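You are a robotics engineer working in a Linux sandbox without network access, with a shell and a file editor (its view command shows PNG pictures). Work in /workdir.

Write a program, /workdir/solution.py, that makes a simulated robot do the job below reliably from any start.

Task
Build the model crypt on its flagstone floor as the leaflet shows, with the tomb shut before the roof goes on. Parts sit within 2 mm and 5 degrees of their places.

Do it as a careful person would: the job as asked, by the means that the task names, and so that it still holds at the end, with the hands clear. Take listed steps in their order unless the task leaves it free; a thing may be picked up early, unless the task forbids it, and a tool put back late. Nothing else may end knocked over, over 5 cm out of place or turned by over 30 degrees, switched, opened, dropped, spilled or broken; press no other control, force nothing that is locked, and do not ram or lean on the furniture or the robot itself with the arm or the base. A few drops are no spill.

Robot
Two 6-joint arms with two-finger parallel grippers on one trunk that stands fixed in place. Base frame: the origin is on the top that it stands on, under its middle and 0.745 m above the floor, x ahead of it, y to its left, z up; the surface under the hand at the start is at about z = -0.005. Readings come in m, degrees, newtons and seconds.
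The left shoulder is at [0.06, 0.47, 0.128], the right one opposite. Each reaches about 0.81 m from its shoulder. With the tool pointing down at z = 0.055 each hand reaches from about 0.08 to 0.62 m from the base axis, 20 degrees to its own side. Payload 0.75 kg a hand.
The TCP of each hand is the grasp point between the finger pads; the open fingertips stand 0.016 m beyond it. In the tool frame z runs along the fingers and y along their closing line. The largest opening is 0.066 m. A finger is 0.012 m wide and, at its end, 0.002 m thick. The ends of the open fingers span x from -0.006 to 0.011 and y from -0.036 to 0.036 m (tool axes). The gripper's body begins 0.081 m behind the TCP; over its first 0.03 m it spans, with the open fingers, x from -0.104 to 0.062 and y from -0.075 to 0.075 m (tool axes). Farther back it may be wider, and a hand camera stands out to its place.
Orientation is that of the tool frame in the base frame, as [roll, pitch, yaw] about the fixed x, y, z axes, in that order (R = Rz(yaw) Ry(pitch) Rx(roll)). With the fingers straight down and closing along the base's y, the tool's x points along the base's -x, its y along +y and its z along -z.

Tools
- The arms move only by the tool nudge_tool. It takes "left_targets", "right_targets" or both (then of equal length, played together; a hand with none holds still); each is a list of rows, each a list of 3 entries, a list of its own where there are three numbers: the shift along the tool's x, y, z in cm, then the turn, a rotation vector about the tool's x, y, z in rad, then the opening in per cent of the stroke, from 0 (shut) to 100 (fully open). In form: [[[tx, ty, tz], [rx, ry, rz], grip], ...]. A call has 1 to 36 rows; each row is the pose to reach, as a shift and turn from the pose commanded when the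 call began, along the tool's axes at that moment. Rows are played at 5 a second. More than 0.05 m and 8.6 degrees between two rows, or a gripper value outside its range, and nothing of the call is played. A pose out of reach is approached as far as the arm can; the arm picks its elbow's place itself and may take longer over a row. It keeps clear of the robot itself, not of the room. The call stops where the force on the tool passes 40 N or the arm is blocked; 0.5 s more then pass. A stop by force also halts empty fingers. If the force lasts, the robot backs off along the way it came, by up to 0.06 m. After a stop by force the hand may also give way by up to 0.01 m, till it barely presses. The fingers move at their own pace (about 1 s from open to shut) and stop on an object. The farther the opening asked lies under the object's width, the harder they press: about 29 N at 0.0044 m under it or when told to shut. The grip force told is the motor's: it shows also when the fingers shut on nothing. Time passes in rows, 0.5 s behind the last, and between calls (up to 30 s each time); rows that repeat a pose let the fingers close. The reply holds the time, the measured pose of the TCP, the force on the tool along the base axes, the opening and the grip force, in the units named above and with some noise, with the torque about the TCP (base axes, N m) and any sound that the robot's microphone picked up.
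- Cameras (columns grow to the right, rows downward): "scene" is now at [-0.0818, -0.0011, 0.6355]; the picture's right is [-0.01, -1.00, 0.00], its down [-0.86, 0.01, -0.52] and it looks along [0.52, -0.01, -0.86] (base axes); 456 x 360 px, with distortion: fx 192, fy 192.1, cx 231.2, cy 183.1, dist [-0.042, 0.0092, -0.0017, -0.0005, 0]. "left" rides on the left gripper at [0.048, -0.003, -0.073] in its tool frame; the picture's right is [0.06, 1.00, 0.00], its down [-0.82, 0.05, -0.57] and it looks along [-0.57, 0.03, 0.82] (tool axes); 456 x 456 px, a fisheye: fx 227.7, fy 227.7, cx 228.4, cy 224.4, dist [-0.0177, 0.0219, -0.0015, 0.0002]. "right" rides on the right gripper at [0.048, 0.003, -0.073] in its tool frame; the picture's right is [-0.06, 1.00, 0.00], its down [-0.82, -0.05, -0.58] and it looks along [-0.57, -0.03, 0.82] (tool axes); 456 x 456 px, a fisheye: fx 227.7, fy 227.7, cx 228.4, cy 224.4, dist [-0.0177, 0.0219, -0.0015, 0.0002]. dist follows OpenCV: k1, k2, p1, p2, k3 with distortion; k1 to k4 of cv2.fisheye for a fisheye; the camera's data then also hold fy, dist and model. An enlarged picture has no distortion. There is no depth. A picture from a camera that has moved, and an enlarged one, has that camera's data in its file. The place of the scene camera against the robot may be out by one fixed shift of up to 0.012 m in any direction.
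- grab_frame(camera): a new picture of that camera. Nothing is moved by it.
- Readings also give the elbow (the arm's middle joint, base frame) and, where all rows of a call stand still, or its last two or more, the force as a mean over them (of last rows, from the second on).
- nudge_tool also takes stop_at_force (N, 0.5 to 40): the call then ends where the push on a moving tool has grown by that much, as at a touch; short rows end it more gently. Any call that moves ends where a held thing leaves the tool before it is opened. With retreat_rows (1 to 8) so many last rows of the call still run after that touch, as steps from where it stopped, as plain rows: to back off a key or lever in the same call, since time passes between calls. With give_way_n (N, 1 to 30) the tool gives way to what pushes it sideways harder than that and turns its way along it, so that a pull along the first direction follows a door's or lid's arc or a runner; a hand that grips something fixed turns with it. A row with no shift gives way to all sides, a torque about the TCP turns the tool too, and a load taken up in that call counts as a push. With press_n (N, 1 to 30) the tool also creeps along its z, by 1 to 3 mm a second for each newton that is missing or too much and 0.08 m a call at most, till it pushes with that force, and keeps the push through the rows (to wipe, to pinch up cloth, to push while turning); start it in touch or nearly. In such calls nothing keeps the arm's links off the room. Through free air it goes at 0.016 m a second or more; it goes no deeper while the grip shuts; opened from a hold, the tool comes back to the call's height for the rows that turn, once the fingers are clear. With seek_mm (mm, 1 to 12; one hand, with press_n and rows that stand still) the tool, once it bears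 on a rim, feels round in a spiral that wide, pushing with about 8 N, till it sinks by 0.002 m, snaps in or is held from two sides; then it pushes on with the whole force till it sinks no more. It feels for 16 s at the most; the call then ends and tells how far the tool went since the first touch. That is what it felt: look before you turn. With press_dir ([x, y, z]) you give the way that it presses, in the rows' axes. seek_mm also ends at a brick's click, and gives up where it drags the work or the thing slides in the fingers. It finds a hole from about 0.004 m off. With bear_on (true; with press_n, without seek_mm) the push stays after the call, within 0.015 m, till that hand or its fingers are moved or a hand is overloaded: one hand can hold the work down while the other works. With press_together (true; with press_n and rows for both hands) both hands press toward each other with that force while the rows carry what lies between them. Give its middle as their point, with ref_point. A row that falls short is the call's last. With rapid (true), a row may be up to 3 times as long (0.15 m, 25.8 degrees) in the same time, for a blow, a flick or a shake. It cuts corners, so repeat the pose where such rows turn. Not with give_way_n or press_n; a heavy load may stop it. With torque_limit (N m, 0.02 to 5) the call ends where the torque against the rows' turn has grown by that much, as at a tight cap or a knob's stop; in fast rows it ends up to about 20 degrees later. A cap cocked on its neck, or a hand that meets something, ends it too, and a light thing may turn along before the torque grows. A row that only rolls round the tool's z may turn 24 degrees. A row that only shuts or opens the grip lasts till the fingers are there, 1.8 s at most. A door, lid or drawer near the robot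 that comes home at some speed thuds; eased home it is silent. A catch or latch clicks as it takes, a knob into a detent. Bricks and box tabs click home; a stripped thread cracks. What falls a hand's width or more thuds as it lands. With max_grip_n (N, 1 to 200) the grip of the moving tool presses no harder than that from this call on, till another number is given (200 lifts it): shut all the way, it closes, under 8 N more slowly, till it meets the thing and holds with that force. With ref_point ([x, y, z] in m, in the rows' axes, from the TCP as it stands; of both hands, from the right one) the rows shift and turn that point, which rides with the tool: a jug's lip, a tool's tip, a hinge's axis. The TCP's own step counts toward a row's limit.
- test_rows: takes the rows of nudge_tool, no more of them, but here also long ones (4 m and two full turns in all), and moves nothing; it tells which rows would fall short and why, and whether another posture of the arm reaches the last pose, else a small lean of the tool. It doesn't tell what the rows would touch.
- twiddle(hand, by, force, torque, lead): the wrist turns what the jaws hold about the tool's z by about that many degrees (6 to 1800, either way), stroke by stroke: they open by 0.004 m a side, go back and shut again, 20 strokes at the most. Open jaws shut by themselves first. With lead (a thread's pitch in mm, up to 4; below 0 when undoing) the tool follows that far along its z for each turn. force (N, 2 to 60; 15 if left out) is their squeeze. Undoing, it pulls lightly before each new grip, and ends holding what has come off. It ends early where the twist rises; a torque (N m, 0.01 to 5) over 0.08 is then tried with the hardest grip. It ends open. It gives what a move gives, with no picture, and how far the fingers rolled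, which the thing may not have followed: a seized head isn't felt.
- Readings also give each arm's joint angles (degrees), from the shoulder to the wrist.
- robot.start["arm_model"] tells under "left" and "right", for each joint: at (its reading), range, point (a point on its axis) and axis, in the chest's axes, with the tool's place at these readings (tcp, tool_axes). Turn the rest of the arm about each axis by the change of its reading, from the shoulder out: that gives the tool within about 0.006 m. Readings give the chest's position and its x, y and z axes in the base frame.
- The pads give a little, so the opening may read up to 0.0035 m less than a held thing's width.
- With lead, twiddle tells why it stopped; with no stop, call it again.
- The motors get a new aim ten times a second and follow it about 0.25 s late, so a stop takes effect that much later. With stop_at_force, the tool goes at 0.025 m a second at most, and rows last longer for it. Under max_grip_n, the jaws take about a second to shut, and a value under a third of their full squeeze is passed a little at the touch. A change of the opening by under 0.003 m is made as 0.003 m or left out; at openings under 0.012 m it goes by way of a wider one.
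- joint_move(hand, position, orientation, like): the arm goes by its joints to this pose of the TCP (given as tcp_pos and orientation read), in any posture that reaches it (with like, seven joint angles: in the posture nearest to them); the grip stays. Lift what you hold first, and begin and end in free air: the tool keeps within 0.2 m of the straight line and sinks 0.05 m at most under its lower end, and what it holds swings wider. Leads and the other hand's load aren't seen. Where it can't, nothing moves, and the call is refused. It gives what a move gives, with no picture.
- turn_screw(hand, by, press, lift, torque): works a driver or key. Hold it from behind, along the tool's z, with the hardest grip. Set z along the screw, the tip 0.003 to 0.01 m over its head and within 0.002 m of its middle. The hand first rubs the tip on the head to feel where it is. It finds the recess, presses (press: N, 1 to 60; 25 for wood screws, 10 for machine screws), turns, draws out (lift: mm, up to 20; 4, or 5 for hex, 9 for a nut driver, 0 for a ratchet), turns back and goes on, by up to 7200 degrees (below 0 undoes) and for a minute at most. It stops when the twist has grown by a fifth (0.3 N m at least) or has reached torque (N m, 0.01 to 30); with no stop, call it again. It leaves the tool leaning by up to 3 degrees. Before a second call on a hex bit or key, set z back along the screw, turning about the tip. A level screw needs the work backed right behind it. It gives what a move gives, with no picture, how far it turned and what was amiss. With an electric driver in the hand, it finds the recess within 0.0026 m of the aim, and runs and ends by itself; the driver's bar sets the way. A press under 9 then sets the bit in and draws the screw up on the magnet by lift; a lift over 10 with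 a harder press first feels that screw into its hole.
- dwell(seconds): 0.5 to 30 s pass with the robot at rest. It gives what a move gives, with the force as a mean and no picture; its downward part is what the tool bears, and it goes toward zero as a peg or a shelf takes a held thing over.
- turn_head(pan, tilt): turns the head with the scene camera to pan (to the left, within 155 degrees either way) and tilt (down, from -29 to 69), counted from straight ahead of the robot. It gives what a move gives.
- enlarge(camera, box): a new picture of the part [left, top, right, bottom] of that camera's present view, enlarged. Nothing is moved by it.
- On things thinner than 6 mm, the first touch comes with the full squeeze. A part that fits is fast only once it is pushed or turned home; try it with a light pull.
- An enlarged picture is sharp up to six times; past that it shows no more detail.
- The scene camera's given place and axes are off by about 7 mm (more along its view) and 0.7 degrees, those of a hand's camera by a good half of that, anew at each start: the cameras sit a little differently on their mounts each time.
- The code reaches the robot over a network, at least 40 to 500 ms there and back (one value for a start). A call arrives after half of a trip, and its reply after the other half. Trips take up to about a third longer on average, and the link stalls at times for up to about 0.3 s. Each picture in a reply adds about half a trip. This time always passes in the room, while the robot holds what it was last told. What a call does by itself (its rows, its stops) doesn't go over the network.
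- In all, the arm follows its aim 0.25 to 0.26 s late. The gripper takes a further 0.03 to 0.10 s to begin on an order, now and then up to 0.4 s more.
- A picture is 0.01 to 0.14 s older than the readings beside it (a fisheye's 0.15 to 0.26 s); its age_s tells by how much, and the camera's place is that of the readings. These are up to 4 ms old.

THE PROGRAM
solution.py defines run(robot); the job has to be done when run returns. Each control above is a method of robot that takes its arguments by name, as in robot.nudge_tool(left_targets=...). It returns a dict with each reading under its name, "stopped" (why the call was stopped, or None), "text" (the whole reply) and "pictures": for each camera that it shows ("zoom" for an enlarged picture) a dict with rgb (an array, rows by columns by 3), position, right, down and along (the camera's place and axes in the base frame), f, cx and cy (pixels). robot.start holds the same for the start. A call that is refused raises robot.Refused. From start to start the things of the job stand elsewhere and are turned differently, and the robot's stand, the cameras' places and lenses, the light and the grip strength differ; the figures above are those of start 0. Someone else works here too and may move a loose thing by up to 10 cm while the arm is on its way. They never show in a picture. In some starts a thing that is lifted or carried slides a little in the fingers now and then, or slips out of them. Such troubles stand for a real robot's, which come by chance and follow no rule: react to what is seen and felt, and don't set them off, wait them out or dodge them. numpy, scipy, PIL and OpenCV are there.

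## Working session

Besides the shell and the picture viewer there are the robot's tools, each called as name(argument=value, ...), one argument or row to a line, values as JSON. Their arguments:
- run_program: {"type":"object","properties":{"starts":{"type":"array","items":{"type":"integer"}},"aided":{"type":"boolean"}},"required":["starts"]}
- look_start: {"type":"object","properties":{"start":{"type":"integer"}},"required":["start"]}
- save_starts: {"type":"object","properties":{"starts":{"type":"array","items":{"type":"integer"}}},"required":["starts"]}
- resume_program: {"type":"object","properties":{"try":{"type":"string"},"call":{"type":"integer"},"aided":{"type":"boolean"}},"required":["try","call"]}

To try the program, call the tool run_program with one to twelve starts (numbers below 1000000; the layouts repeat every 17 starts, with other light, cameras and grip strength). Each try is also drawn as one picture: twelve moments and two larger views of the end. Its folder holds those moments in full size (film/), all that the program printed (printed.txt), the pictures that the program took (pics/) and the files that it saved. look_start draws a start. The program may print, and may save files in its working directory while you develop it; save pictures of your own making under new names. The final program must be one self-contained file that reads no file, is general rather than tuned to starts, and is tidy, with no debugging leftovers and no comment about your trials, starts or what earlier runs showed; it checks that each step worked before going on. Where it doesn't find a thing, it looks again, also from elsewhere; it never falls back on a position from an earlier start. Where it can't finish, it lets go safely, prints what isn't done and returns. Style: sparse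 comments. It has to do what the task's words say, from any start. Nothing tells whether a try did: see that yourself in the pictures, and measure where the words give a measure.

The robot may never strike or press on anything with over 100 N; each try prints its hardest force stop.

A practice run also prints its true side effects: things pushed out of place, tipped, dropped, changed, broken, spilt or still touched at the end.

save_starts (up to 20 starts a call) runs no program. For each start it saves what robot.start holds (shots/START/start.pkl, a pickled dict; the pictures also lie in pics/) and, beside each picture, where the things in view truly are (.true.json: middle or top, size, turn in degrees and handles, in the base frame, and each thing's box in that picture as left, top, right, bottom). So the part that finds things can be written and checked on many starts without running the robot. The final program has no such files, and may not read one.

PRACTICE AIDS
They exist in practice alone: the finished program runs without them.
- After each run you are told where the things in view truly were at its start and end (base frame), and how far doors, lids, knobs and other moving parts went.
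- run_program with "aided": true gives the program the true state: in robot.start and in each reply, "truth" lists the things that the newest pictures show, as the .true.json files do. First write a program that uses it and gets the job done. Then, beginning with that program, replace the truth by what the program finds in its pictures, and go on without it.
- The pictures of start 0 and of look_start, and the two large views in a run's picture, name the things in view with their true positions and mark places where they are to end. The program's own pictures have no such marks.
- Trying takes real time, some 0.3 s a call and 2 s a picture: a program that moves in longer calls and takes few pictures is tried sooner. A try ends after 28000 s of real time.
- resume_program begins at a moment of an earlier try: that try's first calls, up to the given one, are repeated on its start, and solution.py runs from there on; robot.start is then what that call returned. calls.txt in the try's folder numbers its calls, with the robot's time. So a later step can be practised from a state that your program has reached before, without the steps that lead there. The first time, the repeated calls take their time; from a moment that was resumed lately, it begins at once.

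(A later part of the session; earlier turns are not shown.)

```bash
cd /workdir && cat src/i_build.py
```

```text
# ---------------------------------------------------------------- the job

def ball(centre, radius):
    return centre + radius * unit(np.array(list(itertools.product((-1, 0, 1), repeat=3)), float))


def home(arm):
    """Aside, with the camera looking inward."""
    y = SHOULDER[arm.side][1]
    return pose((0.39, y, 0.22), rz(math.copysign(90, -y) * DEG) @ ry(math.pi))


def misfit(thing, T, ideal):
    """How far the thing at T is from the ideal pose: sideways and upward in mm, and in degrees."""
    ideal = thing.kind.nearest(ideal, T)
    shift = (apply(T, thing.shape.middle) - apply(ideal, thing.shape.middle)) / MM
    turn = delta(ideal, T)[3:] * (1, 1, thing.kind.fold != ROUND)
    return np.array([norm(shift[:2]), abs(shift[2]), norm(turn) / DEG])


class Builder:
    def __init__(self, robot):
        self.robot, self.bench, self.head = robot, Bench(), Head(robot)
        self.arms = [Arm(robot, side) for side in SHOULDER]
        self.overview, self.inspected = None, True
        self.troubles = (Trouble, robot.Refused, ValueError, cv2.error)

    # getting about

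    def move(self, arm, T, opening=None):
        for other in self.arms:
            if other is not arm:
                self.park(other)
        arm.travel(route(arm, T, Terrain(self.bench, [arm.held])), opening=opening)
        arm.bias = np.zeros(6)

    def park(self, arm):
        if norm(arm.T[:3, 3] - home(arm)[:3, 3]) > 0.04:
            arm.travel(route(arm, home(arm), Terrain(self.bench, [arm.held])))
        if arm.held:
            arm.held.T = arm.T @ arm.hold

    def look_at(self, arm, target, radius, distance, swing=0, tilt=20, roll=0):
        """Looks at the target with the hand's camera, tilted as near to tilt as the arm allows."""
        out = target - SHOULDER[arm.side]
        tilts = sorted(range(-40, 61, 5), key=lambda t: abs(t - tilt))
        turns = [rz(math.atan2(out[1], out[0]) + swing * DEG) @ ry((180 - t) * DEG) @ rz(roll * DEG) for t in tilts]
        poses = np.array([pose(target - R @ (arm.eye[:3, 3] + distance * unit((-0.3, 0, 0.95))), R) for R in turns])
        q = arm.joints(poses)
        room = np.minimum(q - LIMITS[0] - (0, 0, 20 * DEG, 0, 0, 0), LIMITS[1] - q).min(1)
        slack = Terrain(self.bench).slack(poses, STROKE, 20, 20)
        k = np.argmax(np.minimum(room, 0.05) + 20 * np.minimum(slack, 0.01))
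        self.move(arm, shifted(poses[k], EZ * max(-slack[k], 0)), STROKE)
        return arm.look(ball(target, radius))

    # finding

    def survey(self):
        """Looks over the whole bench with the scene camera."""
        for arm in self.arms:
            self.park(arm)
        pts = np.mgrid[-0.01:0.65:0.02, -0.6:0.61:0.02, 0:1].reshape(3, -1).T
        self.overview = None  # frees its memory first
        self.overview = Overview(self.head.look(pts[np.abs(pts[:, 1]) < 0.36 + pts[:, 0]]))
        if self.bench.things:
            self.bench.recheck(self.overview)
        else:
            self.head.fix = self.bench.set_up(self.overview)
        self.bench.look_for_missing(self.overview)
        note('survey', keep('survey', self.overview.view, self, None), {k.name: self.bench.missing(k) for k in PARTS + (WALL_RACK, PILLAR_RACK) if self.bench.missing(k)}, [(t.name, round(float(t.score), 2)) for t in self.bench.things if 0 < t.score < .45 and not t.goal])  #dev

    def arm_near(self, spot, swing):
        return self.arms[int(spot[1] < swing / 200)]

    def glance(self, spot, radius, distance, swing, roll=0):
        arm = self.arm_near(spot, swing)
        spot = np.r_[max(spot[0], 0.13 - abs(spot[1]) / 3), spot[1:]]
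        view = self.look_at(arm, spot, radius, distance, swing, 5, roll)
        note('glance', spot / MM, keep('glance', view, self, arm))  #dev
        return Overview(view, self.overview, [(finger_shape(arm.width), arm.T)])

    def examine(self, spot, swing):
        self.bench.confirm([self.glance(spot, 0.07, 0.18, swing, swing + roll) for roll in (-115, 0, 115)])

    def verify(self, swing):
        """Takes a close look at parts that matched the scene's picture only weakly, or where that misled before."""
        for thing in [t for t in self.bench.things if t.kind.holds and not t.certain]:
            if self.bench.mistaken(thing, 0.03):
                self.bench.forget(thing)
                self.examine(thing.middle, swing)
            elif thing.score < 0.46:
                over = self.glance(thing.middle, thing.shape.radius + 0.025, 0.16, swing)
                try:
                    self.identify(self.arm_near(thing.middle, swing), over.view, thing)
                except Trouble:
                    self.bench.forget(thing)

    def hunt(self, swing):
        """Looks for missing parts with the hands' cameras, first where one was lost."""
        spots = [(x, y, MAT) for x in (0.14, 0.31, 0.48) for y in (-0.38, -0.19, 0, 0.19, 0.38)]
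        spots = [np.array(p) for p in spots if p[0] > 0.2 or 0 < abs(p[1]) < 0.3] + [self.bench.floor.middle]
        lost = [np.r_[t.middle[:2], MAT + 0.03] for t in self.bench.lost if self.bench.missing(t.kind)]
        for spot in lost + sorted(spots, key=lambda p: norm(p - sum(lost[:1]))):
            if self.bench.complete:
                return
            suspects = self.bench.suspects(self.glance(spot, 0.14, 0.29, swing))
            for place in [thing.middle for thing in suspects[:1] if thing.score > 0.27] + lost:
                if not self.bench.complete:
                    self.examine(place, swing)
            lost = []

    def calibrate(self, arm):
        """Learns where the hand truly is by looking at the floor from several sides."""
        floor, rng = self.bench.floor.T, np.random.default_rng(0)
        shape = self.bench.crypt()
        tiles = [pose((i * 19.6 * MM, j * 19.4 * MM, 0)) for i, j in itertools.product((-1, 0, 1), repeat=2)]
        for angles in ((0, 20, 0), (-15, 30, 70), (10, 30, 150), (15, 30, -70), (0, 45, -10),
                       (0, 10, 40), (-10, 35, -40), (20, 25, 20)):
            view = self.look_at(arm, floor[:3, 3], 0.13, 0.25 if arm.sightings else 0.28, *angles)
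            sights, L = [(view, self.cover(arm, *self.bench.built))], compact(arm.uncertainty(floor[:3, 3]))
            starts = [moved(floor, 0.7 * L @ rng.normal(size=6)) for _ in range(30 if len(arm.sightings) < 2 else 6)]
            fit = best([Fit(shape, T, L / 2, sights) for T in [floor] + starts])
            fit = best([Fit(shape, fit.T @ tile, spread(5, 2), sights, search=False) for tile in tiles])
            note('cal', arm.side, fit.score, delta(floor, fit.T) / U)  #dev
            if fit.score > 0.42:
                arm.learn(view, fit.T, floor, fit.L)
            if arm.calibrated:
                arm.find_tips()
                return
        raise Trouble("the %s hand does not see the floor" % arm.side)

    # measuring

    def cover(self, arm, *subjects):
        if arm.held:
            arm.held.T = arm.T @ arm.hold
        return self.bench.cover(*subjects) + [(finger_shape(arm.width), arm.T, 0.7 * MM)]

    def sight(self, arm, view, thing, T, L):
        """Fits the thing near T; L is the spread about its middle."""
        L = carried(L, -T[:3, :3] @ thing.shape.middle)
        return Fit(thing.shape, T, L, [(view, self.cover(arm, thing))], even=True)

    def strict_sight(self, arm, view, thing, T, L):
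        """As sight, but lines that aren't the thing's own count against it."""
        fit = self.sight(arm, view, thing, T, L)
        fit.score *= purity(view, thing, fit.T, self.cover(arm, thing))
        return fit

    def either_way(self, arm, view, thing, T, L, lead=0.01):
        """The better fit of the thing near T and of its twin."""
        return best([self.strict_sight(arm, view, thing, T @ twin, L) for twin in thing.kind.twins(T)], lead)

    def identify(self, arm, view, thing):
        """Measures a loose part afresh, which may lean or lie the other way round."""
        kind, flat = thing.kind, spread((3.5, 3.5, 1.5), (0.3, 0.3, 3))
        fits, starts = [], [thing.T]
        for shifts in (np.array(circle(5, 0, n=4) + [0 * EX]), ball(0, 10)):
            fits += [self.sight(arm, view, thing, shifted(kind.levelled(thing.T), d * MM), flat) for d in shifts]
            fit = self.either_way(arm, view, thing, kind.levelled(best(fits).T), flat)
            starts.append(fit.T)
            if fit.score > 0.47:
                break
        first = fit.score  #dev
        if fit.score < 0.48 or np.abs(thing.T[2, :3]).max() < 0.99:
            axes = rz(math.atan2(*thing.T[1::-1, 2]) if abs(thing.T[2, 2]) < 0.99 else yaw_of(thing.T)).T[:2]
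            starts += [kind.turned(thing.T, axis * angle * DEG) for axis in axes for angle in (-28, -14, 14, 28)]
        leaning = best([self.strict_sight(arm, view, thing, T, spread(4, 6)) for T in starts])
        if leaning.score > fit.score + 0.06:
            fit = best([fit, self.either_way(arm, view, thing, leaning.T, spread(1.5, 3))], 0.04)
        note('identify', thing.name, first, leaning.score, fit.share, delta(thing.T, fit.T) / U, keep('identify', view, self, arm, thing, fit.T))  #dev
        if fit.score < 0.34 or fit.share < 0.2:
            self.bench.mistakes.append(thing)
            raise Trouble("the %s is not where it was" % thing.name)
        thing.T, thing.certain = fit.T, True

    def check_neighbours(self, arm, view, thing):
        for other in self.bench.things:
            if other is not thing and not other.goal and other.kind not in (FLOOR, LEAFLET):
                if other.shape.distance(apply(inv(other.T), [thing.middle]))[0] < 0.05:
                    fit = self.sight(arm, view, other, other.T, spread(2.5, 1.5))
                    if fit.score > 0.42 and fit.share > 0.25:
                        other.T = fit.T

    def check_crypt(self, arm, view):
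        """Measures where the floor stands with all that is built on it."""
        floor, shape, sights = self.bench.floor.T, self.bench.crypt(), [(view, self.cover(arm, *self.bench.built))]
        fit = Fit(shape, floor, compact(np.c_[spread(1, 0.3), arm.uncertainty(floor[:3, 3])]), sights)
        if min(fit.score, fit.sureness) < 0.45:
            fit = best([fit, Fit(shape, floor, spread((4, 4, 2), (0.4, 0.4, 2)), sights)], 0.05)
        note('  crypt', fit.score, fit.sureness, fit.n, delta(floor, fit.T) / U)  #dev
        if fit.n > 60:
            if fit.sureness < 0.27:
                raise Trouble("the floor is not where it was")
            self.bench.move_floor(fit.T)

    def side_sights(self, arm):
        """The held part as another camera sees it across the fingers' pads, set true by the crypt."""
        def worth(viewer):
            eye = viewer.camera[:3, 3]
            shown = ~covered(eye, apply(thing.T, thing.shape.vertices), hand + self.cover(arm, thing))
            return shown.mean() * (0.2 + abs(unit(eye - thing.middle) @ arm.T[:3, 1]))

        thing, floor, hand = arm.held, self.bench.floor.T, [(HAND_BODY, arm.T, 4 * MM)]
        viewer = max([self.head] + [other for other in self.arms if not other.held], key=worth)
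        view = viewer.look(ball((thing.middle + floor[:3, 3]) / 2, 0.085 if viewer is self.head else 0.11))
        if viewer is not self.head:
            hand.append((finger_shape(viewer.width), viewer.T, 2 * MM))
        sights = [(view, hand + self.cover(arm, *self.bench.built))]
        fit = Fit(self.bench.crypt(), floor, spread(3.5, 0.5), sights)
        note('  side', getattr(viewer, 'side', 'head'), worth(viewer), fit.score, delta(floor, fit.T) / U)  #dev
        view.T = floor @ inv(fit.T) @ view.T
        return [(view, hand + self.cover(arm, thing))] if fit.sureness > 0.37 else []

    def check_hold(self, arm, view, more=()):
        """Measures how the part sits in the fingers."""
        def near(T, shift, turn):
            L = carried(spread((shift, 0.6, shift), (1.2, turn, 1.2), arm.T[:3, :3]), T[:3, 3] - pinch[:3, 3])
            return Fit(thing.shape, T, L, [(view, self.cover(arm, thing)), *more], even=True)

        thing, T, pinch = arm.held, arm.T @ arm.hold, arm.T @ pose(TIP - 4 * MM * EZ)
        fits = [near(T, 1, 1.5), near(T, 1, 6), near(T, 4, 6)]
        if fits[0].share < 0.2:
            return
        edge_on = arm.width < 14 * MM and not more
        fit = best(fits, 0.08 if edge_on else 0.015)
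        if fit.score < 0.42:
            slides = [pinch @ pose(EZ * z * MM, ry(a * DEG)) @ inv(pinch) for a in range(-75, 76, 15) for z in (0, 7)]
            fits += [near(slide @ T, 4, 6) for slide in slides]
            fit = best([fit] + [other for other in fits if other.n > 0.6 * fit.n], 0.06)
        note('  hold', fit.score, np.array([100 * f.score for f in fits[:3]]), fit.share, delta(arm.hold, inv(arm.T) @ fit.T) / U, *[keep('hold', v, self, arm, thing, fit.T) for v in [view] + [m[0] for m in more]])  #dev
        if fit.score < 0.26 or arm.shut:
            raise Trouble("the %s sits badly in the fingers" % thing.name)
        thing.T, arm.hold = fit.T, inv(arm.T) @ fit.T

    def check_present(self, arm, view, thing):
        """A part is gone if the edges show that it should hide."""
        floor = self.bench.floor.T
        edges = Edges(view, self.bench.crypt(thing), floor, 3, self.cover(arm, *self.bench.built), 10000)
        pts = apply(floor, edges.marks[:, PLACE])
        hidden = edges.weight * covered(view.T[:3, 3], pts, [(thing.shape, thing.T, -2 * MM)])
        if hidden @ edges.support(np.zeros(6), 1.0).max(1) > 0.38 * (hidden.sum() + 10):
            self.bench.forget(thing)
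            self.inspected = False
            raise Trouble("the %s is gone from its place" % thing.name)

    def check_seated(self, arm, view, thing):
        """How much the picture speaks for (up to 1) or against (down to -1) a part sitting in its place."""
        ideal = thing.kind.nearest(self.bench.floor.T @ thing.goal.T, thing.T)
        snug = self.either_way(arm, view, thing, ideal, spread((0.7, 0.7, 0.25), (0.5, 0.5, 2)), 0.04)
        fit = best([snug, self.either_way(arm, view, thing, thing.T, spread(2, 3.5), 0.04)], 0.06)
        ray = unit(thing.middle - view.T[:3, 3])
        depth = (apply(fit.T, thing.shape.middle) - apply(ideal, thing.shape.middle)) @ ray
        T = shifted(fit.T, -ray * np.clip(depth, -3 * MM, 3 * MM))  # one picture tells depth only roughly
        off = misfit(thing, T, ideal)
        note('  seated', thing.name, snug.score, fit.score, snug.share, off, depth / MM)  #dev
        if snug.share < 0.2:
            return 0
        if fit.score < 0.4:
            self.check_present(arm, view, thing)
        if fit.score > 0.3:
            thing.T = T
        fine = fit.score > 0.24 and np.all(off < np.array((1.6, 1.8, 4)) * (1 if thing.tries < 3 else 1.25))
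        return snug.share if fine else -snug.share

    def inspect(self):
        """Looks over the crypt, from more sides where there is doubt, and takes misplaced parts for loose again."""
        centre, parts = apply(self.bench.floor.T, (0, 0, 0.04)), self.bench.built[1:]
< truncated lines 271-277 >
...   verdicts[thing] += self.check_seated(arm, view, thing)
            parts = [t for t in parts if verdicts[t] < 0]
            note('INSPECT', [t.name for t in parts], keep('inspect', view, self, arm))  #dev
            if all(map(self.bench.locked, parts)):  # a part that sits well vouches for those that bear it
                break
        for thing in sorted(parts, key=lambda t: -GOALS.index(t.goal)):
            if verdicts[thing] < -0.5 and not self.bench.locked(thing):
                print("The %s is out of its place." % thing.name)
                thing.goal = None
        self.inspected = True

    # handling

    def hover(self, arm, T, pts, within):
        """Brings the tool down onto T through free air, again until the points that ride with it land true."""
        for tries in range(7):
            aim = moved(T, arm.bias)
            above = shifted(aim, EZ * 2.5 * MM)
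            arm.follow(arm.line(arm.T, above) + arm.line(above, aim), pace=0.006)
            miss = apply(arm.T, pts) - apply(T, pts)
            arm.bias -= delta(T, arm.T) * (0.3, 0.3, 0.5, 0.3, 0.3, 0.3)
            if norm(arm.bias[:3]) > 9 * MM:
                raise Trouble("something is in the hand's way")
            if norm(miss * (1, 1, 0.3)).max() < within * (1 + 0.12 * tries):
                break
        note('  hover', tries + 1, miss.mean(0) / MM, arm.bias / U)  #dev

    def lower(self, arm, T, bottom, give=4 * MM):
        """Sinks toward the height bottom over the tool pose T until the part bears; returns the height reached."""
        height = level = arm.T[2, 3] - T[2, 3]
        while level > bottom and height - level < give:
            level = max(min(level - 2 * MM, height - 8 * MM), bottom)
            arm.follow(arm.line(arm.T, moved(shifted(T, EZ * level), arm.bias)), pace=0.004)
            height = arm.T[2, 3] - T[2, 3]
            note('  lower', level / MM, delta(T, arm.T) / U)  #dev
        return height

    def approach(self, leg):
        """Measures the part from above. Returns the tier for the grasp, or None if what shows calls for a new plan."""
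        arm, thing, planned = leg.arm, leg.thing, leg.start @ leg.G
        thing.T = leg.start
        tightest = np.clip(Terrain(self.bench, [thing]).tiers(planned[None], leg.width)[0], 1, len(TIERS) - 1)
        rise = np.clip(0.012 - Terrain(self.bench).slack(planned[None], STROKE, 7, 7)[0], 0.04, 0.1)
        if base_room(arm, planned[None], STROKE)[0] < 5 * MM:
            rise = 0.09
        self.move(arm, shifted(planned, EZ * rise), STROKE)
        view = arm.look(ball(thing.middle, thing.shape.radius + 0.015))
        self.identify(arm, view, thing)
        if leg.goal and not thing.tries and np.all(misfit(thing, thing.T, leg.end) < (3, 3, 5)):  # it fell into place
            thing.goal, thing.tries = leg.goal, 1
            self.inspect()
            return None
        self.check_neighbours(arm, view, thing)
        T = thing.T @ leg.G
        tier = Terrain(self.bench, [thing]).tiers(T[None], leg.width)[0]
        if tier > tightest or norm(delta(planned, T)[3:]) > 10 * DEG or np.isinf(strain(arm, T[None], leg.width)[0]):
            return None
        return TIERS[tier]

    def pick(self, leg, tier):
        arm, thing, T = leg.arm, leg.thing, leg.thing.T @ leg.G
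        above = shifted(T, EZ * (arm.T[2, 3] - T[2, 3] - 5 * MM))
        clear = apply(thing.T, thing.shape.vertices)[:, 2].max() - apply(T, TIP)[2] + 3 * MM
        tight = tier is not TIERS[0]
        near = shifted(T, EZ * (clear + 4 * MM)) if tight else T
        arm.travel(arm.line(arm.T, above) + arm.line(above, near), pace=0.012, wait=2,
                   opening=min(leg.width + 2 * tier.gap, STROKE))
        if tight:
            self.hover(arm, shifted(T, EZ * clear), TIP[None], 1.1 * MM)
            arm.follow(arm.line(arm.T, moved(T, arm.bias)), pace=0.006)
        view = arm.look(ball(thing.middle, thing.shape.radius))
        fit = self.sight(arm, view, thing, thing.T, spread(1, (0.3, 0.3, 0.8)))
        note('  down', TIERS.index(tier), fit.score, delta(thing.T, fit.T) / U, delta(T, arm.T) / U)  #dev
        if fit.score < 0.28:
            raise Trouble("the %s is not between the fingers" % thing.name)
        if norm((fit.T @ leg.G - arm.T)[:3, 3]) > 1.8 * MM:
            self.hover(arm, fit.T @ leg.G, TIP[None], 1.4 * MM)
        error = delta(pose(TIP), inv(arm.T) @ fit.T @ leg.G @ pose(TIP))
        arm.grip(0)
        note('  grip', arm.width / MM, error / U)  #dev
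        if not -4.5 * MM < arm.width - leg.width < 1.5 * MM:
            if arm.shut:
                self.bench.mistakes.append(thing)
            arm.grip(min(max(arm.width, leg.width) + 6 * MM, STROKE))
            raise Trouble("the fingers did not close on the " + thing.name)
        arm.held, arm.hold = thing, moved(pose(TIP), error * (1, 0, 1, 0, 1, 0)) @ pose(-TIP) @ inv(leg.G)

    def look_below(self, arm, end):
        shape = arm.held.shape
        return arm.look(np.r_[apply(arm.T @ arm.hold, shape.vertices), ball(end[:3, 3], shape.radius + 0.025)])

    def guided(self, goal, thing):
        """The goal's pose, shifted and turned toward the parts that take the thing."""
        floor = self.bench.floor.T
        ideal = thing.kind.nearest(floor @ goal.T, thing.T)
        meant, found = [], []
        for host in (t for t in self.bench.things if t.goal in goal.hosts):
            place = host.kind.nearest(floor @ host.goal.T, host.T)
            pts = [(0, 0, 0.056)] if host.kind is PILLAR else apply(inv(place), ball(ideal[:3, 3], 0.02))
            meant += list(apply(place, pts))
            found += list(apply(host.T, pts))
        if not meant:
            return ideal
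        a, b = meant - np.mean(meant, 0), found - np.mean(found, 0)
        turn = np.cross(a, b)[:, 2].sum() / (np.sum(a[:, :2] ** 2) + 1e-9)
        return moved(ideal, 0.7 * np.r_[(np.mean(found, 0) - np.mean(meant, 0))[:2], 0, 0, 0, turn])

    def take_aim(self, arm, goal, hosts=()):
        """The tool pose that seats the held part, and how far above their seat the part's corners are."""
        thing = arm.held
        view = self.look_below(arm, self.bench.floor.T @ goal.T)
        self.check_crypt(arm, view)
        self.check_hold(arm, view, self.side_sights(arm))
        for host in self.bench.built:
            if host.goal in hosts and self.check_seated(arm, view, host) < -0.35 and not self.inspected:
                raise Trouble("the %s may be out of its place" % host.name)
        end = self.guided(goal, thing)
        T = end @ inv(arm.hold)
        if Terrain(self.bench, [thing]).slack(T[None], arm.width + MM)[0] < -3 * MM:
            raise Trouble("the %s slid too far in the fingers" % thing.name)
        return T, (apply(thing.T, thing.shape.vertices) - apply(end, thing.shape.vertices))[:, 2]

    def seat(self, arm, goal):
        """Pushes on as long as the part sinks, and tells whether it got home."""
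        last, stalls = np.inf, 0
        while True:
            T, heights = self.take_aim(arm, goal)
            top, astray = heights.max(), delta(T, arm.T)[:2]
            note('  seat', top / MM, heights.mean() / MM, delta(T, arm.T) / U)  #dev
            stalls, last = stalls + (top > last - MM), min(top, last)
            if heights.mean() < (1.3 + 0.45 * stalls) * MM and top < 2.8 * MM:
                self.lower(arm, T, -3.5 * MM)
                return True
            inside = top < max(goal.entry - 5 * MM, 2.8 * MM)
            if top > goal.entry - np.clip(norm(astray), 0.4 * MM, 1.2 * MM) or stalls > 2 * inside:
                return False
            arm.bias[:2] -= bool(stalls) * np.clip(astray, -MM, MM)
            self.lower(arm, T, max(top - (30 if inside else 7) * MM, -5 * MM), (4 + 3 * stalls) * MM)

    def insert(self, arm, goal, end):
        thing = arm.held
        self.move(arm, shifted(end @ inv(arm.hold), EZ * (goal.entry + 0.012)))
        foot = thing.shape.vertices[thing.shape.vertices[:, 2] < thing.shape.low[2] + MM]
        inward = unit((SHOULDER[arm.side] - end[:3, 3]) * (1, 1, 0))
        for attempt in range(12):
            T, _ = self.take_aim(arm, goal, goal.hosts)
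            around = rz(2.4 * attempt) @ EX * 0.7 * MM * math.sqrt(max(attempt - 1, 0))
            self.hover(arm, shifted(T, around + EZ * (goal.entry + 2 * MM)), apply(arm.hold, foot), 0.85 * MM)
            self.inspected = False
            # In one quick stroke the part is in before the arm can stray; a pressed arm gives way outward.
            stroke = MM * inward + EZ * (T[2, 3] + goal.entry - 6.5 * MM - arm.T[2, 3])
            arm.follow([arm.joints(moved(shifted(arm.T, stroke), arm.bias))])
            if self.seat(arm, goal):
                note('INSERTED', thing.name, attempt + 1)  #dev
                return
            arm.rise(T[2, 3] + goal.entry + 8 * MM - arm.T[2, 3], 0.004)
        raise Trouble("the %s does not go in" % thing.name)

    def release(self, arm):
        thing, T = arm.held, arm.T
        thing.T = T @ arm.hold
        tier = Terrain(self.bench, [thing]).tiers(shifted(T, 2 * MM * EZ)[None], arm.width + MM)[0]
        arm.follow([arm.q], rest=0)
        arm.held = None
        arm.grip(min(arm.width + MM + 2 * TIERS[min(tier, len(TIERS) - 1)].gap, STROKE), 3)
        arm.rise(0.045)

    def set_down(self, arm, T, rise):
        """Lowers the part onto the bench, which it should meet at the tool pose T."""
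        end = T @ arm.hold
        self.move(arm, shifted(T, rise * EZ))
        with contextlib.suppress(Trouble):
            self.check_hold(arm, self.look_below(arm, end))
        T = end @ inv(arm.hold)
        if self.lower(arm, T, 8 * MM) < 12 * MM:
            self.lower(arm, T, -5 * MM, 2.5 * MM)
        self.release(arm)

    def carry_out(self, leg):
        arm, thing = leg.arm, leg.thing
        note('LEG', arm.side, thing.name, 'to', leg.goal and leg.goal.T[:3, 3] / MM, leg.cost, np.arccos(-np.array([(X @ leg.G)[2, 2] for X in (leg.start, leg.end)]).clip(-1, 1)) / DEG)  #dev
        tier = self.approach(leg)
        if not tier:
            return
        self.pick(leg, tier)
        if self.bench.on_floor(thing):
            thing.goal, self.inspected = None, False
            arm.rise(0.06, 0.005)
        mishap(self, leg)  #dev
        if not leg.goal:
            self.set_down(arm, leg.end @ inv(arm.hold), 0.015)
            return
        self.insert(arm, leg.goal, leg.end)
        thing.goal, thing.tries = leg.goal, thing.tries + 1
        self.release(arm)
        view = arm.look(ball(thing.middle, thing.shape.radius + 0.025))
        self.check_crypt(arm, view)
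        seated = self.check_seated(arm, view, thing)
        keep('seated', view, self, arm, thing, thing.T)  #dev
        if seated <= 0:
            self.inspect()

    # recovering

    def withdraw(self, arm):
        """Gets the hand off the work, and finds out whether it still holds its part."""
        if arm.halt:
            arm.back_off()
        elif arm.held and arm.T[2, 3] < 0.15:
            arm.rise(0.15 - arm.T[2, 3], 0.006)
        if arm.held:
            arm.grip(0, 5)
            arm.held.goal, arm.held.T = None, arm.T @ arm.hold
            if arm.shut:
                print("The %s slipped out." % arm.held.name)
                self.bench.forget(arm.held)
                arm.held, self.inspected = None, False

    def put_away(self, arm):
        """Puts down what the hand holds. Neither that place nor that grasp is the first choice next time."""
        thing = arm.held
        place, T = way_down(arm, Terrain(self.bench, [thing]))
        self.bench.failures.append((T, 4))
        self.set_down(arm, T, 0.03)
        thing.T = place

    def take_stock(self, setbacks):
        """Frees the hands and finds everything, from other sides as the setbacks add up."""
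        swing = (0, 25, -25)[setbacks // 2 % 3]
        for arm in self.arms:
            self.withdraw(arm)
        if setbacks and not self.bench.things:
            self.head = Head(self.robot, swing / 3)
        self.survey()
        for arm in self.arms:
            if arm.held:
                self.put_away(arm)
        for arm in self.arms[::-1]:
            if setbacks % 5 == 4:
                arm.unlearn()
            if not arm.calibrated:
                self.calibrate(arm)
        self.verify(swing)
        self.hunt(swing)
        if not self.inspected and (self.bench.complete or setbacks > 2):
            self.inspect()

    # the whole

    def open_goals(self):
        done = [t.goal for t in self.bench.things]
        return [goal for goal in GOALS if goal not in done]

    def advance(self):
        """Makes one move of the leaflet's first unfinished step; all is inspected before the roof and at the end."""
        todo = self.open_goals()
        if not self.inspected and (not todo or todo[0].name == ROOF.name):
            self.inspect()
            return
        goals = [goal for step in STEPS for goal in step if todo[0] in step and goal in todo]
        leg = next_leg(self.bench, self.arms, goals)
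        if leg.frees and not leg.frees.certain:
            self.bench.forget(leg.frees)
            self.bench.mistakes.append(leg.frees)
            self.examine(leg.frees.middle, 0)
            return
        try:
            self.carry_out(leg)
        except Trouble:
            place = leg.end if leg.arm.held else leg.start
            self.bench.failures.append((place @ leg.G, 4 if leg.arm.halt == OUT_OF_REACH else 0.7))
            raise

    def build(self):
        fewest, setbacks, idle, upset = len(GOALS), 0, 0, True
        while idle < 30 and setbacks < 14 and (self.open_goals() or not self.inspected):
            idle += 1
            try:
                if upset:
                    self.take_stock(setbacks)
                    upset = False
                checkpoint(self)  #dev
                self.advance()
            except self.troubles as trouble:
                if not isinstance(trouble, Trouble): import traceback; print(traceback.format_exc())  #dev
                print("Looking again:", trouble)
                setbacks, upset = setbacks + 1, True
            if len(self.open_goals()) < fewest:
                fewest, setbacks, idle = len(self.open_goals()), 0, 0
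                if self.bench.complete:
                    self.bench.lost = []

    def finish(self):
        for arm in 3 * self.arms:
            with contextlib.suppress(*self.troubles):
                self.withdraw(arm)
                if arm.held:
                    self.put_away(arm)
                self.park(arm)


def run(robot):
    builder = Builder(robot)
    builder = resumed(builder, robot)  #dev
    try:
        builder.build()
    finally:
        builder.finish()
    left = builder.open_goals()
    print("Not done: " + ", ".join(goal.name for goal in left) if left else "The crypt is built.")
```

```bash
cd /workdir && cat src/f_survey.py
```

```text
# ---------------------------------------------------------------- finding things

TABLE, MAT, FLAGSTONES = -0.005, 0.004, 0.02  # heights


def between(x, low, high, soft=0.05):
    return np.clip(np.minimum(x - low, high - x) / (2 * soft) + 0.5, 0, 1)


def in_bytes(shares):
    return (255 * shares + 0.5).astype(np.uint8)


def in_bounds(p):
    """On the bench, and clear of the robot's mast and shoulders."""
    x, y = p[..., 0], np.abs(p[..., 1])
    return (np.hypot(x, y) > 0.078) & (np.hypot(x - 0.06, y - 0.47) > 0.1) & (-0.03 < x) & (x < 0.68) & (y < 0.58)


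def direction(along):
    return np.round(np.arctan2(along[..., 1], along[..., 0]) * 8 / math.pi).astype(int) % 8


class Overview:
    """A picture of the bench, with how well each pixel matches each colour."""

    def __init__(self, view, like=None, screens=()):
        """For a close picture, like gives the white balance, and screens are shapes and poses that hide the bench."""
        self.view, self.screens, self.levels, self.close = view, screens, {}, like is not None
        if self.close:
            grid = view.on_level(np.mgrid[0.1:0.9:0.02, 0.1:0.7:0.02].reshape(2, -1).T * view.size, 0)
            here, there = (sample(v.soft, v.project(grid)) + 1 for v in (view, like.view))
            self.white = like.white * np.median(here / there, 0)
        else:
            grid = np.mgrid[0.08:0.48:0.005, -0.33:0.33:0.005, 0:1].reshape(3, -1).T
            probe = sample(view.soft, view.project(grid)) + 1
            probe = probe[np.argsort(probe[:, 0] / probe[:, 2])]
            mat, wood = (np.median(part, 0) for part in np.array_split(probe, 4)[::3])
            self.white = np.sqrt(mat * wood)
        self.colours = np.concatenate([self.likeness(strip) for strip in np.array_split(view.soft, 20)], 1)
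        self.known = np.zeros(self.colours.shape[1:], np.uint8)

    def likeness(self, rgb):
        """How well each pixel matches each of the colours, from 0 to 255."""
        light = np.log(rgb / self.white + 0.1)
        warm, green = light[..., 0] - light[..., 2], light[..., 1] - (light[..., 0] + light[..., 2]) / 2
        plain, bright = between(green, -0.12, 0.2), light[..., 1]
        lit, dim = plain * between(bright, -0.3, 9, 0.1), plain * between(bright, -9, 0.3, 0.1)
        in_light = [between(warm, -0.15, 0.22) * lit, between(warm, 0.19, 0.9) * lit]
        in_shade = [between(warm, -0.2, 0.85) * dim, between(warm, 0.22, 1.1) * dim]
        if self.close:  # the hand's shadow may fall anywhere
            in_light = in_shade = np.maximum(in_light, in_shade)
        dark, flame = between(bright, -9, -0.35, 0.1) * between(warm, -0.36, 0.8), between(warm, 0.8, 9)
        water, gold, mat = between(warm, -9, -0.65), between(warm, 0.45, 9), between(warm, -0.7, -0.2) * plain
        paper = between(warm, -0.15, 0.22) * plain * between(bright, 0.3, 9)
        return in_bytes(np.array([*in_light, dark, flame, water, gold, mat, np.full_like(warm, 0.8), *in_shade, paper]))

    def level(self, scale):
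        """Edge strength in eight directions and the colour maps, at 1 / scale of the size."""
        def small(image):
            return cv2.resize(image, None, fx=1 / scale, fy=1 / scale, interpolation=cv2.INTER_AREA)

        def edges(k):
            found = power / (power + 150) * np.sin(angle - k * math.pi / 8) ** 10
            found *= small(255 * (self.known >> k & 1)) < 51
            return in_bytes(0.35 * found + 0.65 * cv2.dilate(found, np.ones((3, 3))))

        if scale not in self.levels:
            tensor = sum((cv2.Scharr(channel, -1, 1, 0) + 1j * cv2.Scharr(channel, -1, 0, 1)) ** 2
                         for channel in (small(self.view.soft[..., k]) / 32 for k in range(3)))
            power, angle = np.abs(tensor), np.angle(tensor) / 2
            self.levels[scale] = [*map(edges, range(8)), *map(small, self.colours)]
        return self.levels[scale]

    def hues(self, shape, T, cover=()):
        """How well the picture has the colours of the shape at T."""
        eye = self.view.T[:3, 3]
        spots = shape.spots_seen(apply(inv(T), eye))
        spots = spots[~covered(eye, apply(T, spots[:, PLACE]), cover)]
        u, v = np.clip(self.view.project(apply(T, spots[:, PLACE])).round(), 0, self.view.size - 1).astype(int).T
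        colour = shaded(spots[:, COLOUR], spots[:, NORMAL] @ T[:3, :3].T)
        weight = (1.5 + spots[:, NORMAL] @ T[2, :3]) / np.sqrt(np.bincount(colour, minlength=1))[colour]
        return weight @ self.colours[colour, v, u] / (255 * weight.sum() + 1e-9)

    def explain(self, thing, cover):
        """Notes the thing's edges, so that they don't count for another."""
        eye = self.view.T[:3, 3]
        marks = thing.shape.seen(apply(inv(thing.T), eye), MM)
        marks = marks[~covered(eye, apply(thing.T, marks[:, PLACE]), cover)]
        a, b = (self.view.project(apply(thing.T, marks[:, PLACE] + k * MM * marks[:, TANGENT])) for k in (0, 1))
        keep = self.view.holds(a, 3)
        (u, v), way = a[keep].round().astype(int).T, direction(b - a)[keep]
        for du, dv in itertools.product(range(-2, 3), repeat=2):
            self.known[v + dv, u + du] |= sum(1 << (way + k) % 8 for k in (-1, 0, 1)).astype(np.uint8)
        self.levels = {}

    def merit(self, thing, fit, cover):
        """The share of the thing's edges that shows and that nothing else explains, times its match in colour."""
        e = fit.edges
        weight = e.weight * np.where(e.marks[:, STYLE] == FINE, 0.2, 1)
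        shown = weight * ~covered(self.view.T[:3, 3], apply(thing.T, e.marks[:, PLACE]), cover)
        u, v = e.uv.round().astype(int).T
        fresh = 1 - (self.known[v, u] >> (direction(e.normal) + 4) % 8 & 1)
        share = fit.share * shown.sum() / weight.sum()
        found = shown @ (fit.hits * fresh) / (shown.sum() + 10)
        return found * self.hues(thing.shape, thing.T, cover) * min(1, 0.4 + share)

    def promising(self, shape, maps, free):
        """Patches of pixels that have the shape's main colour and edges of several directions, the best first."""
        colours = shaded(np.bincount(shape.spots[:, COLOUR].astype(int)).argmax(), UP)
        main = np.max([maps[8 + colour] for colour in colours], 0) * free / 255
        near = cv2.erode(free, np.ones((3, 3))) * cv2.dilate(main, np.ones((3, 3))) / 255
        fans = (cv2.blur(sum(near * maps[(k + i) % 8] for i in range(4)), (25, 25)) for k in range(8))
        worth = functools.reduce(np.minimum, fans) * (cv2.blur(main, (11, 11)) > 0.2) * (cv2.blur(main, (25, 25)) > 0.2)
        vu = np.argwhere(worth > 0.08)
        vu = vu[vu.sum(1) % 2 == 0]
        cells = vu // 20 @ (1000, 1)
        return sorted((vu[cells == cell] for cell in np.unique(cells)), key=lambda patch: -worth[tuple(patch.T)].max())

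    def matches(self, shape, turns, free, height):
        """The score, middle and orientation of the best matches in each promising patch."""
        view, eye, pad, sketches = self.view, self.view.T[:3, 3], 40, {}
        scale = 2 ** (round(2 * math.log2(max(shape.radius * view.f / eye[2] / 21, 1.4))) / 2)
        maps = self.level(scale)
        free = cv2.resize(free, maps[0].shape[::-1], interpolation=cv2.INTER_AREA)
        patches = self.promising(shape, maps, free)[:25000 // len(turns)]
        padded = np.zeros((len(maps), *np.add(free.shape, 2 * pad)), np.uint8)
        for layer, values in zip(padded, maps):
            layer[pad:-pad, pad:-pad] = values * free + 102 * (1 - free)
        for vu in patches:
            centres = view.on_level((vu[:, ::-1] + 0.5) * scale - 0.5, MAT + height)
            centre = centres.mean(0)
            key = tuple(np.round(4 * unit(eye - centre)))
            if key not in sketches:
                sketches[key] = np.array([shape.sketch(eye - centre, R) for R in turns], np.float32)
            J = (view.project(centre + MM * np.eye(3)) - view.project(centre)) / (MM * scale)
            offset, along = sketches[key][..., PLACE] @ J, sketches[key][..., TANGENT] @ J
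            colour = sketches[key][..., COLOUR].astype(int)
            index = np.where(colour < 0, direction(along), 8 + colour) * padded.strides[0]
            index += np.clip(np.round(offset), -pad, pad).astype(int) @ padded.strides[:0:-1]
            weights = np.stack([norm(along), colour >= 0], 1).astype(np.float32)
            weights /= 255 * weights.sum(2, keepdims=True)
            origins = (vu + pad) @ padded.strides[1:]
            score = np.concatenate([weights[k:k + 20] @ padded.take(index[k:k + 20, :, None] + origins)
                                    for k in range(0, len(turns), 20)]).prod(1)
            if self.close:  # edge-on, a part would match any pair of lines
                marks = offset * (colour < 0)[..., None]
                bulk = np.abs(np.linalg.det(marks.transpose(0, 2, 1) @ marks))
                score *= (bulk / bulk.max())[:, None] ** 0.2
            for k in np.argsort(-score.max(1))[:12]:
                yield score[k].max(), centres[score[k].argmax()], turns[k]

    def guesses(self, shape, turns, free, count, height=0.012):
        """Unlike poses, each with one of the given orientations, at which the shape matches the free pixels."""
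        kept = []
        for score, p, R in sorted(self.matches(shape, turns, free, height), key=lambda match: -match[0]):
            close = [Q for q, Q in kept if math.dist(p, q) < 0.4 * shape.radius]
            crowded = len(close) > 3 or sum(math.dist(p, q) < 2 * shape.radius for q, _ in kept) > 9
            if score > 0.2 and len(kept) < count and not crowded and all(np.sum(Q * R) < 2.75 for Q in close):
                kept.append((p, R))
        return [pose(p - R @ shape.middle, R) for p, R in kept]

    def blot(self, mask, shape, T):
        for corners in shape.corners:
            cv2.fillConvexPoly(mask, cv2.convexHull(self.view.project(apply(T, corners)).round().astype(int)), 0)


def orientations(kind, leaning):
    """The ways in which a thing rests on a level top, or all ways."""
    rests, step = list(kind.rests), 7.5 if kind.hollows else 10
    if leaning:
        rests += [rx(tilt * DEG) @ rz(roll * DEG) for tilt in range(15, 180, 15)
                  for roll in range(0, 360 // kind.fold, 30)]
        step = 15
    return [R for rest in rests for R in kind.spun(rest, step)]


class Bench:
    """What lies where. The frame is the scene camera's, set level and to height by the crypt's floor.

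    lost: things as they were last known. mistakes: things that were not where they were taken to be.
    failures: tool poses that did not work, each with a cost.
    """

    def __init__(self):
        self.things, self.mat, self.mat_half = [], np.eye(4), np.ones(2)
        self.lost, self.mistakes, self.failures = [], [], []

    @property
    def floor(self):
        return self.things[0]

    @property
    def built(self):
        return [t for t in self.things if t.goal or t is self.floor]

    @property
    def complete(self):
        return not any(map(self.missing, PARTS))

    def crypt(self, without=None):
        """The floor and what is built on it, as one shape."""
        shape = Shape()
        for thing in self.built:
            if thing is not without:
                shape.add(thing.shape, inv(self.floor.T) @ thing.T)
        return shape.done()

    def cover(self, *subjects):
        return [(t.shape, t.T, -1.5 * MM if t.kind.hollows else 0) for t in self.things if t not in subjects]

    def locked(self, thing):
        return any(thing.goal in t.goal.locks for t in self.things if t.goal)

    def on_floor(self, thing):
        return np.all(np.abs(apply(inv(self.floor.T), thing.middle)) < (0.11, 0.07, 1))

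    def forget(self, thing):
        self.things.remove(thing)
        self.lost = [t for t in self.lost[:2] if norm((t.middle - thing.middle)[:2]) > 0.04] + [thing]

    def mistaken(self, thing, within):
        """How often a thing of this kind was wrongly taken to lie about there."""
        return sum(t.kind is thing.kind and norm(t.middle - thing.middle) < within for t in self.mistakes)

    def of(self, kind):
        return [t for t in self.things if t.kind is kind]

    def ground(self, pts):
        on_mat = np.all(np.abs(apply(inv(self.mat), pts)[:, :2]) < self.mat_half, 1)
        z = np.where(on_mat, MAT, TABLE)
        for t in self.things:
            if t.kind.hollows:
                p, corners = apply(inv(t.T), pts)[:, :2], t.shape.corners[0]
                top = np.full(len(p), corners[:, 2].max())
                for hollow in np.array(t.kind.hollows) * MM:
                    top[np.all(np.abs(p - hollow[:2]) < hollow[2:4], 1)] = hollow[4]
                z = np.where(np.all(np.abs(p) < corners.max(0)[:2] - MM, 1), t.T[2, 3] + top, z)
        return z

    def grounded(self, shape, T, eye):
        """T slid along the line of sight until the shape rests on what is below it."""
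        ray = eye - apply(T, shape.middle)
        ray /= ray[2]
        marks = shape.marks(0.02)
        pts = apply(T, np.r_[shape.vertices, marks[marks[:, STYLE] != FINE, PLACE]])
        lifts = TABLE - pts[:, 2].min() + np.arange(0, 30) * MM
        pts = (pts + lifts[:, None, None] * ray).reshape(-1, 3)
        clear = (pts[:, 2] - self.ground(pts)).reshape(len(lifts), -1).min(1) > -0.5 * MM
        return shifted(T, ray * lifts[np.argmax(clear)])

    def gap(self, thing):
        """How far the thing is from the nearest other part."""
        corners, core = thing.shape.corners[0], thing.shape.corners[0].mean(0)
        pts = apply(thing.T, np.r_[thing.shape.marks(4 * MM)[:, PLACE], (corners + core) / 2, [core]])
        return min(t.shape.distance(apply(inv(t.T), pts)).min() for t in self.things if t.kind.holds or t is self.floor)

    def possible(self, thing, lift):
        """Whether a thing can lie that high over the ground, and among the others."""
        return lift > -9 * MM and (lift < 9 * MM or self.gap(thing) < 6 * MM)

    def try_on(self, over, kind, T):
        """The thing as it fits the picture near T, and its twin. Only a close picture tells how far away it is."""
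        eye, found = over.view.T[:3, 3], []
        tilt = 4 if kind.holds else 0.2
        size = 1.5 if kind is WALL_RACK else max(2.5, kind.shape.radius / MM / 20)
        depth = np.r_[0.008 * over.close * unit(eye - apply(T, kind.shape.middle)), 0, 0, 0]
        L = compact(np.c_[spread((size, size, 1), (tilt, tilt, 4)), depth])
        T = T if over.close else self.grounded(kind.shape, T, eye)
        for twin in kind.twins(T):
            fit = Fit(kind.shape, T @ twin, L, [(over.view, self.cover())])
            resting = self.grounded(kind.shape, fit.T, eye)
            T = fit.T if over.close else resting
            thing = Thing(kind, T)
            if fit.score < 0.2 + 0.15 * self.mistaken(thing, 0.012) or not in_bounds(thing.middle):
                break
            if not over.close or self.possible(thing, T[2, 3] - resting[2, 3]):
                found.append((thing, fit))
        return found

    def find_mat(self, over):
        mask = cv2.morphologyEx((over.colours[COLOURS.index("mat")] > 127).astype(np.uint8),
                                cv2.MORPH_CLOSE, np.ones((5, 5)))
        mask = cv2.morphologyEx(mask, cv2.MORPH_OPEN, np.ones((15, 15)))
        _, labels, stats, _ = cv2.connectedComponentsWithStats(mask)
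        areas = stats[1:, cv2.CC_STAT_AREA]
        uv = np.argwhere(np.isin(labels, 1 + np.flatnonzero(areas > 0.15 * areas.max())))[::3, ::-1]
        centre, size, angle = cv2.minAreaRect(over.view.on_level(uv, MAT)[:, :2].astype(np.float32))
        quarters = round(angle / 90)
        self.mat = pose((*centre, MAT), rz((angle - 90 * quarters) * DEG))
        self.mat_half = np.roll(size, quarters) / 2

    def find_leaflet(self, over):
        """It stands behind the mat."""
        x, y = np.mgrid[0.03:0.045:0.003, -0.6:0.6:0.002]
        uv = over.view.project(apply(self.mat, np.stack([x + self.mat_half[0], y, 0 * x + TABLE - MAT], -1)))
        paper = (sample(over.colours[COLOURS.index("paper")], uv) * over.view.holds(uv)).max(0)
        middle = y[0, np.convolve(paper, np.hanning(212) ** 0.1, "same").argmax()]
        self.things.append(Thing(LEAFLET, self.mat @ pose((self.mat_half[0] + 0.025, middle, TABLE - MAT))))

    def free_pixels(self, over):
        uv = np.indices(over.view.size[::-1] // 4)[::-1].transpose(1, 2, 0) * 4 + 1.5
        free = cv2.resize(in_bounds(over.view.on_level(uv, MAT)).astype(np.float32), tuple(over.view.size))
        for t in self.things:
            if t.kind is LEAFLET or t.kind.holds and not over.close and not (t.kind is ROOF and t.goal):
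                over.blot(free, t.shape, t.T)
        for shape, T in over.screens:
            over.blot(free, shape, T)
        return free

    def missing(self, kind):
        return kind.count - len(self.of(kind))

    def candidates(self, over, kinds, leaning):
        """The missing things of these kinds as they may lie in the picture, each with its fit."""
        def guesses(kind):
            if kind is WALL_RACK:
                return [over.view.stood(wall.T, MAT + 6 * MM) @ pose((0, y * MM, -6 * MM))
                        for wall in self.of(WALL) for _, y in RACK_SLOTS]
            turns, count = orientations(kind, leaning), 20 + 4 * self.missing(kind)
            return [T for height in ((0.014, 0.04, 0.07) if over.close else (0.012,))
                    for T in over.guesses(kind.shape, turns, free, count, height)]

        free = self.free_pixels(over)
        return [pair for kind in filter(self.missing, kinds) for T in guesses(kind)
                for pair in self.try_on(over, kind, T)]

    def search(self, over, kinds, least, leaning=False):
        """Adds the things of these kinds that are missing and match the picture well enough."""
        found, new = self.candidates(over, kinds, leaning), None
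        while found:
            for thing, fit in found:
                if new is None or norm(thing.middle - new.middle) < 1.6 * (thing.shape.radius + new.shape.radius):
                    thing.score = over.merit(thing, fit, self.cover())
            new, _ = found.pop(int(np.argmax([thing.score for thing, _ in found])))
            if new.score < least:
                break
            if self.missing(new.kind):
                over.explain(new, self.cover())
                self.things.append(new)

    def suspects(self, over):
        """The best matches of missing parts in a close picture."""
        self.account(over)
        found = self.candidates(over, PARTS, leaning=True)
        for thing, fit in found:
            thing.score = over.merit(thing, fit, self.cover()) * purity(over.view, thing, thing.T, self.cover())
        return sorted((thing for thing, _ in found), key=lambda t: -t.score)[:10]

    def confirm(self, overs):
        """Adds the suspect that best matches close pictures from several sides, if it matches well enough."""
        self.follow(overs)
        cover = self.cover()
        suspects = [thing for over in overs for thing in self.suspects(over)]
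        suspects += [Thing(t.kind, t.T) for t in self.lost if self.missing(t.kind)]
        for thing in suspects:
            thing.T = Fit(thing.shape, thing.T, spread(3, 5), [(over.view, cover) for over in overs]).T
            fits = [Fit(thing.shape, thing.T, spread(0.6, 0.5), [(over.view, cover)]) for over in overs]
            total = sum(f.share * f.score * purity(over.view, thing, f.T, cover) for f, over in zip(fits, overs))
            hues = np.median([over.hues(thing.shape, thing.T, cover) for over in overs])
            has_room = self.gap(thing) > -3 * MM
            thing.score = has_room * total / (0.25 + sum(f.share for f in fits)) * min(hues + 0.25, 1)
        for new in sorted(suspects, key=lambda t: t.score)[-1:]:
            note('confirm', new.name, new.score, new.middle / MM)  #dev
            if new.score > 0.36:
                new.certain = True
                self.things.append(new)
                self.name_walls(overs[0].view)
        return suspects  #dev

    def name_walls(self, view):
        """Tells new walls apart by where their faces differ from stone."""
        names = [goal.name for goal in GOALS if goal.name in OPENINGS]
        walls, costs = [], []
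        z, x = np.mgrid[13:44, -26:27]
        for wall in self.of(WALL):
            if wall.name in names:
                names.remove(wall.name)
                continue
            y = np.full(x.shape, 5 * np.sign(apply(inv(wall.T), view.T[:3, 3])[1]))
            face = np.log(sample(view.soft, view.project(apply(wall.T, np.stack([x, y, z], -1) * MM))) + 5)
            odd = norm(face - np.median(face[np.abs(x) > 20], 0)) > 0.55
            walls.append(wall)
            costs.append({name: np.mean(odd != ((np.abs(x) < hole[0]) & (z > hole[1]) if hole else False))
                          for name, hole in OPENINGS.items()})
        table = np.reshape([cost[name] for cost in costs for name in names], (len(walls), len(names)))
        for i, j in zip(*linear_sum_assignment(table)):
            walls[i].name, walls[i].shape = names[j], WALL_SHAPES[names[j]]

    def look_for_missing(self, over):
        self.account(over)
        self.search(over, [WALL, ROOF, PILLAR_RACK], 0.42)
        self.search(over, [WALL_RACK], 0.42)
        for wall in self.of(WALL):
            if wall.name == WALL.name:
                wall.T = self.grounded(wall.shape, wall.T, over.view.T[:3, 3])
        for least, leaning in ((0.5, False), (0.42, False), (0.44, True), (0.38, False)):
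            self.search(over, PARTS, least, leaning)
        self.name_walls(over.view)

    def find_floor(self, over, shape):
        view, fits = over.view, []
        free = np.ones(over.known.shape, np.float32) if self.things else self.free_pixels(over)
        for T in over.guesses(FLOOR.shape, orientations(FLOOR, False), free, 4):
            L = np.c_[spread(5, (0.6, 0.6, 3)), np.r_[0.012 * unit(view.T[:3, 3] - T[:3, 3]), 0, 0, 0]]
            fits += [Fit(shape, T @ pose(R=rz(turn * DEG)), L, [(view, ())]) for turn in (-3, 3, 177, 183)]
        if not fits or best(fits).score < 0.3:
            raise Trouble("the floor is not in sight")
        return Fit(shape, best(fits).T, spread(20, 2), [(view, ())], search=False)

    def move_floor(self, T):
        change = T @ inv(self.floor.T)
        for thing in self.built:
            thing.T = change @ thing.T

    def set_up(self, over):
        """Finds the floor, mat and leaflet, and returns the correction of the camera's pose."""
        view, T = over.view, self.find_floor(over, FLOOR.shape).T
        level = view.stood(T, FLAGSTONES)
        view.T = level @ inv(T) @ view.T
        self.things.append(Thing(FLOOR, level))
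        self.find_mat(over)
        self.find_leaflet(over)
        return level @ inv(T)

    def recheck(self, over):
        """Finds the floor afresh, and forgets the loose things that are gone from where they were."""
        view = over.view
        fit = Fit(self.crypt(), self.floor.T, spread((3, 3, 1), (0.3, 0.3, 2)), [(view, self.cover(*self.built))])
        note('recheck floor', fit.score, delta(self.floor.T, fit.T) / U)  #dev
        if fit.score < 0.55:
            with contextlib.suppress(Trouble):
                fit = best([fit, self.find_floor(over, self.crypt())])
        self.move_floor(view.stood(fit.T, FLAGSTONES))
        for thing in [t for t in self.things if t not in self.built and t.kind is not LEAFLET and t.middle[2] < 0.13]:
            cover = self.cover(thing)
            fit = Fit(thing.shape, thing.T, spread(2, 2), [(view, cover)])
            if thing in self.mistakes or fit.share > 0.35 and over.merit(Thing(thing.kind, fit.T), fit, cover) < 0.3:
                note('gone', thing.name, fit.score, fit.share)  #dev
                self.forget(thing)

    def account(self, over):
        """Notes the edges of all known things."""
        for thing in (t for t in self.things if t.kind is not LEAFLET):
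            L = spread(1.5 + over.close * (thing not in self.built), 1)
            fit = Fit(thing.shape, thing.T, L, [(over.view, self.cover(thing))])
            over.explain(Thing(thing.kind, fit.T), self.cover(thing))

    def follow(self, overs):
        """Measures the loose parts in close pictures afresh, since a falling part may have knocked them."""
        for thing in (t for t in self.things if t.kind.holds and not t.goal):
            sights = [(over.view, self.cover(thing)) for over in overs]
            fit = best([Fit(thing.shape, thing.T, spread(*doubt), sights) for doubt in ((2, 1), (2, 6), (4, 8))], 0.03)
            if fit.share > 0: note('follow', thing.name, fit.score, fit.share, delta(thing.T, fit.T) / U)  #dev
            if fit.score > 0.3 and fit.share > 0.4:
                thing.T = fit.T
```

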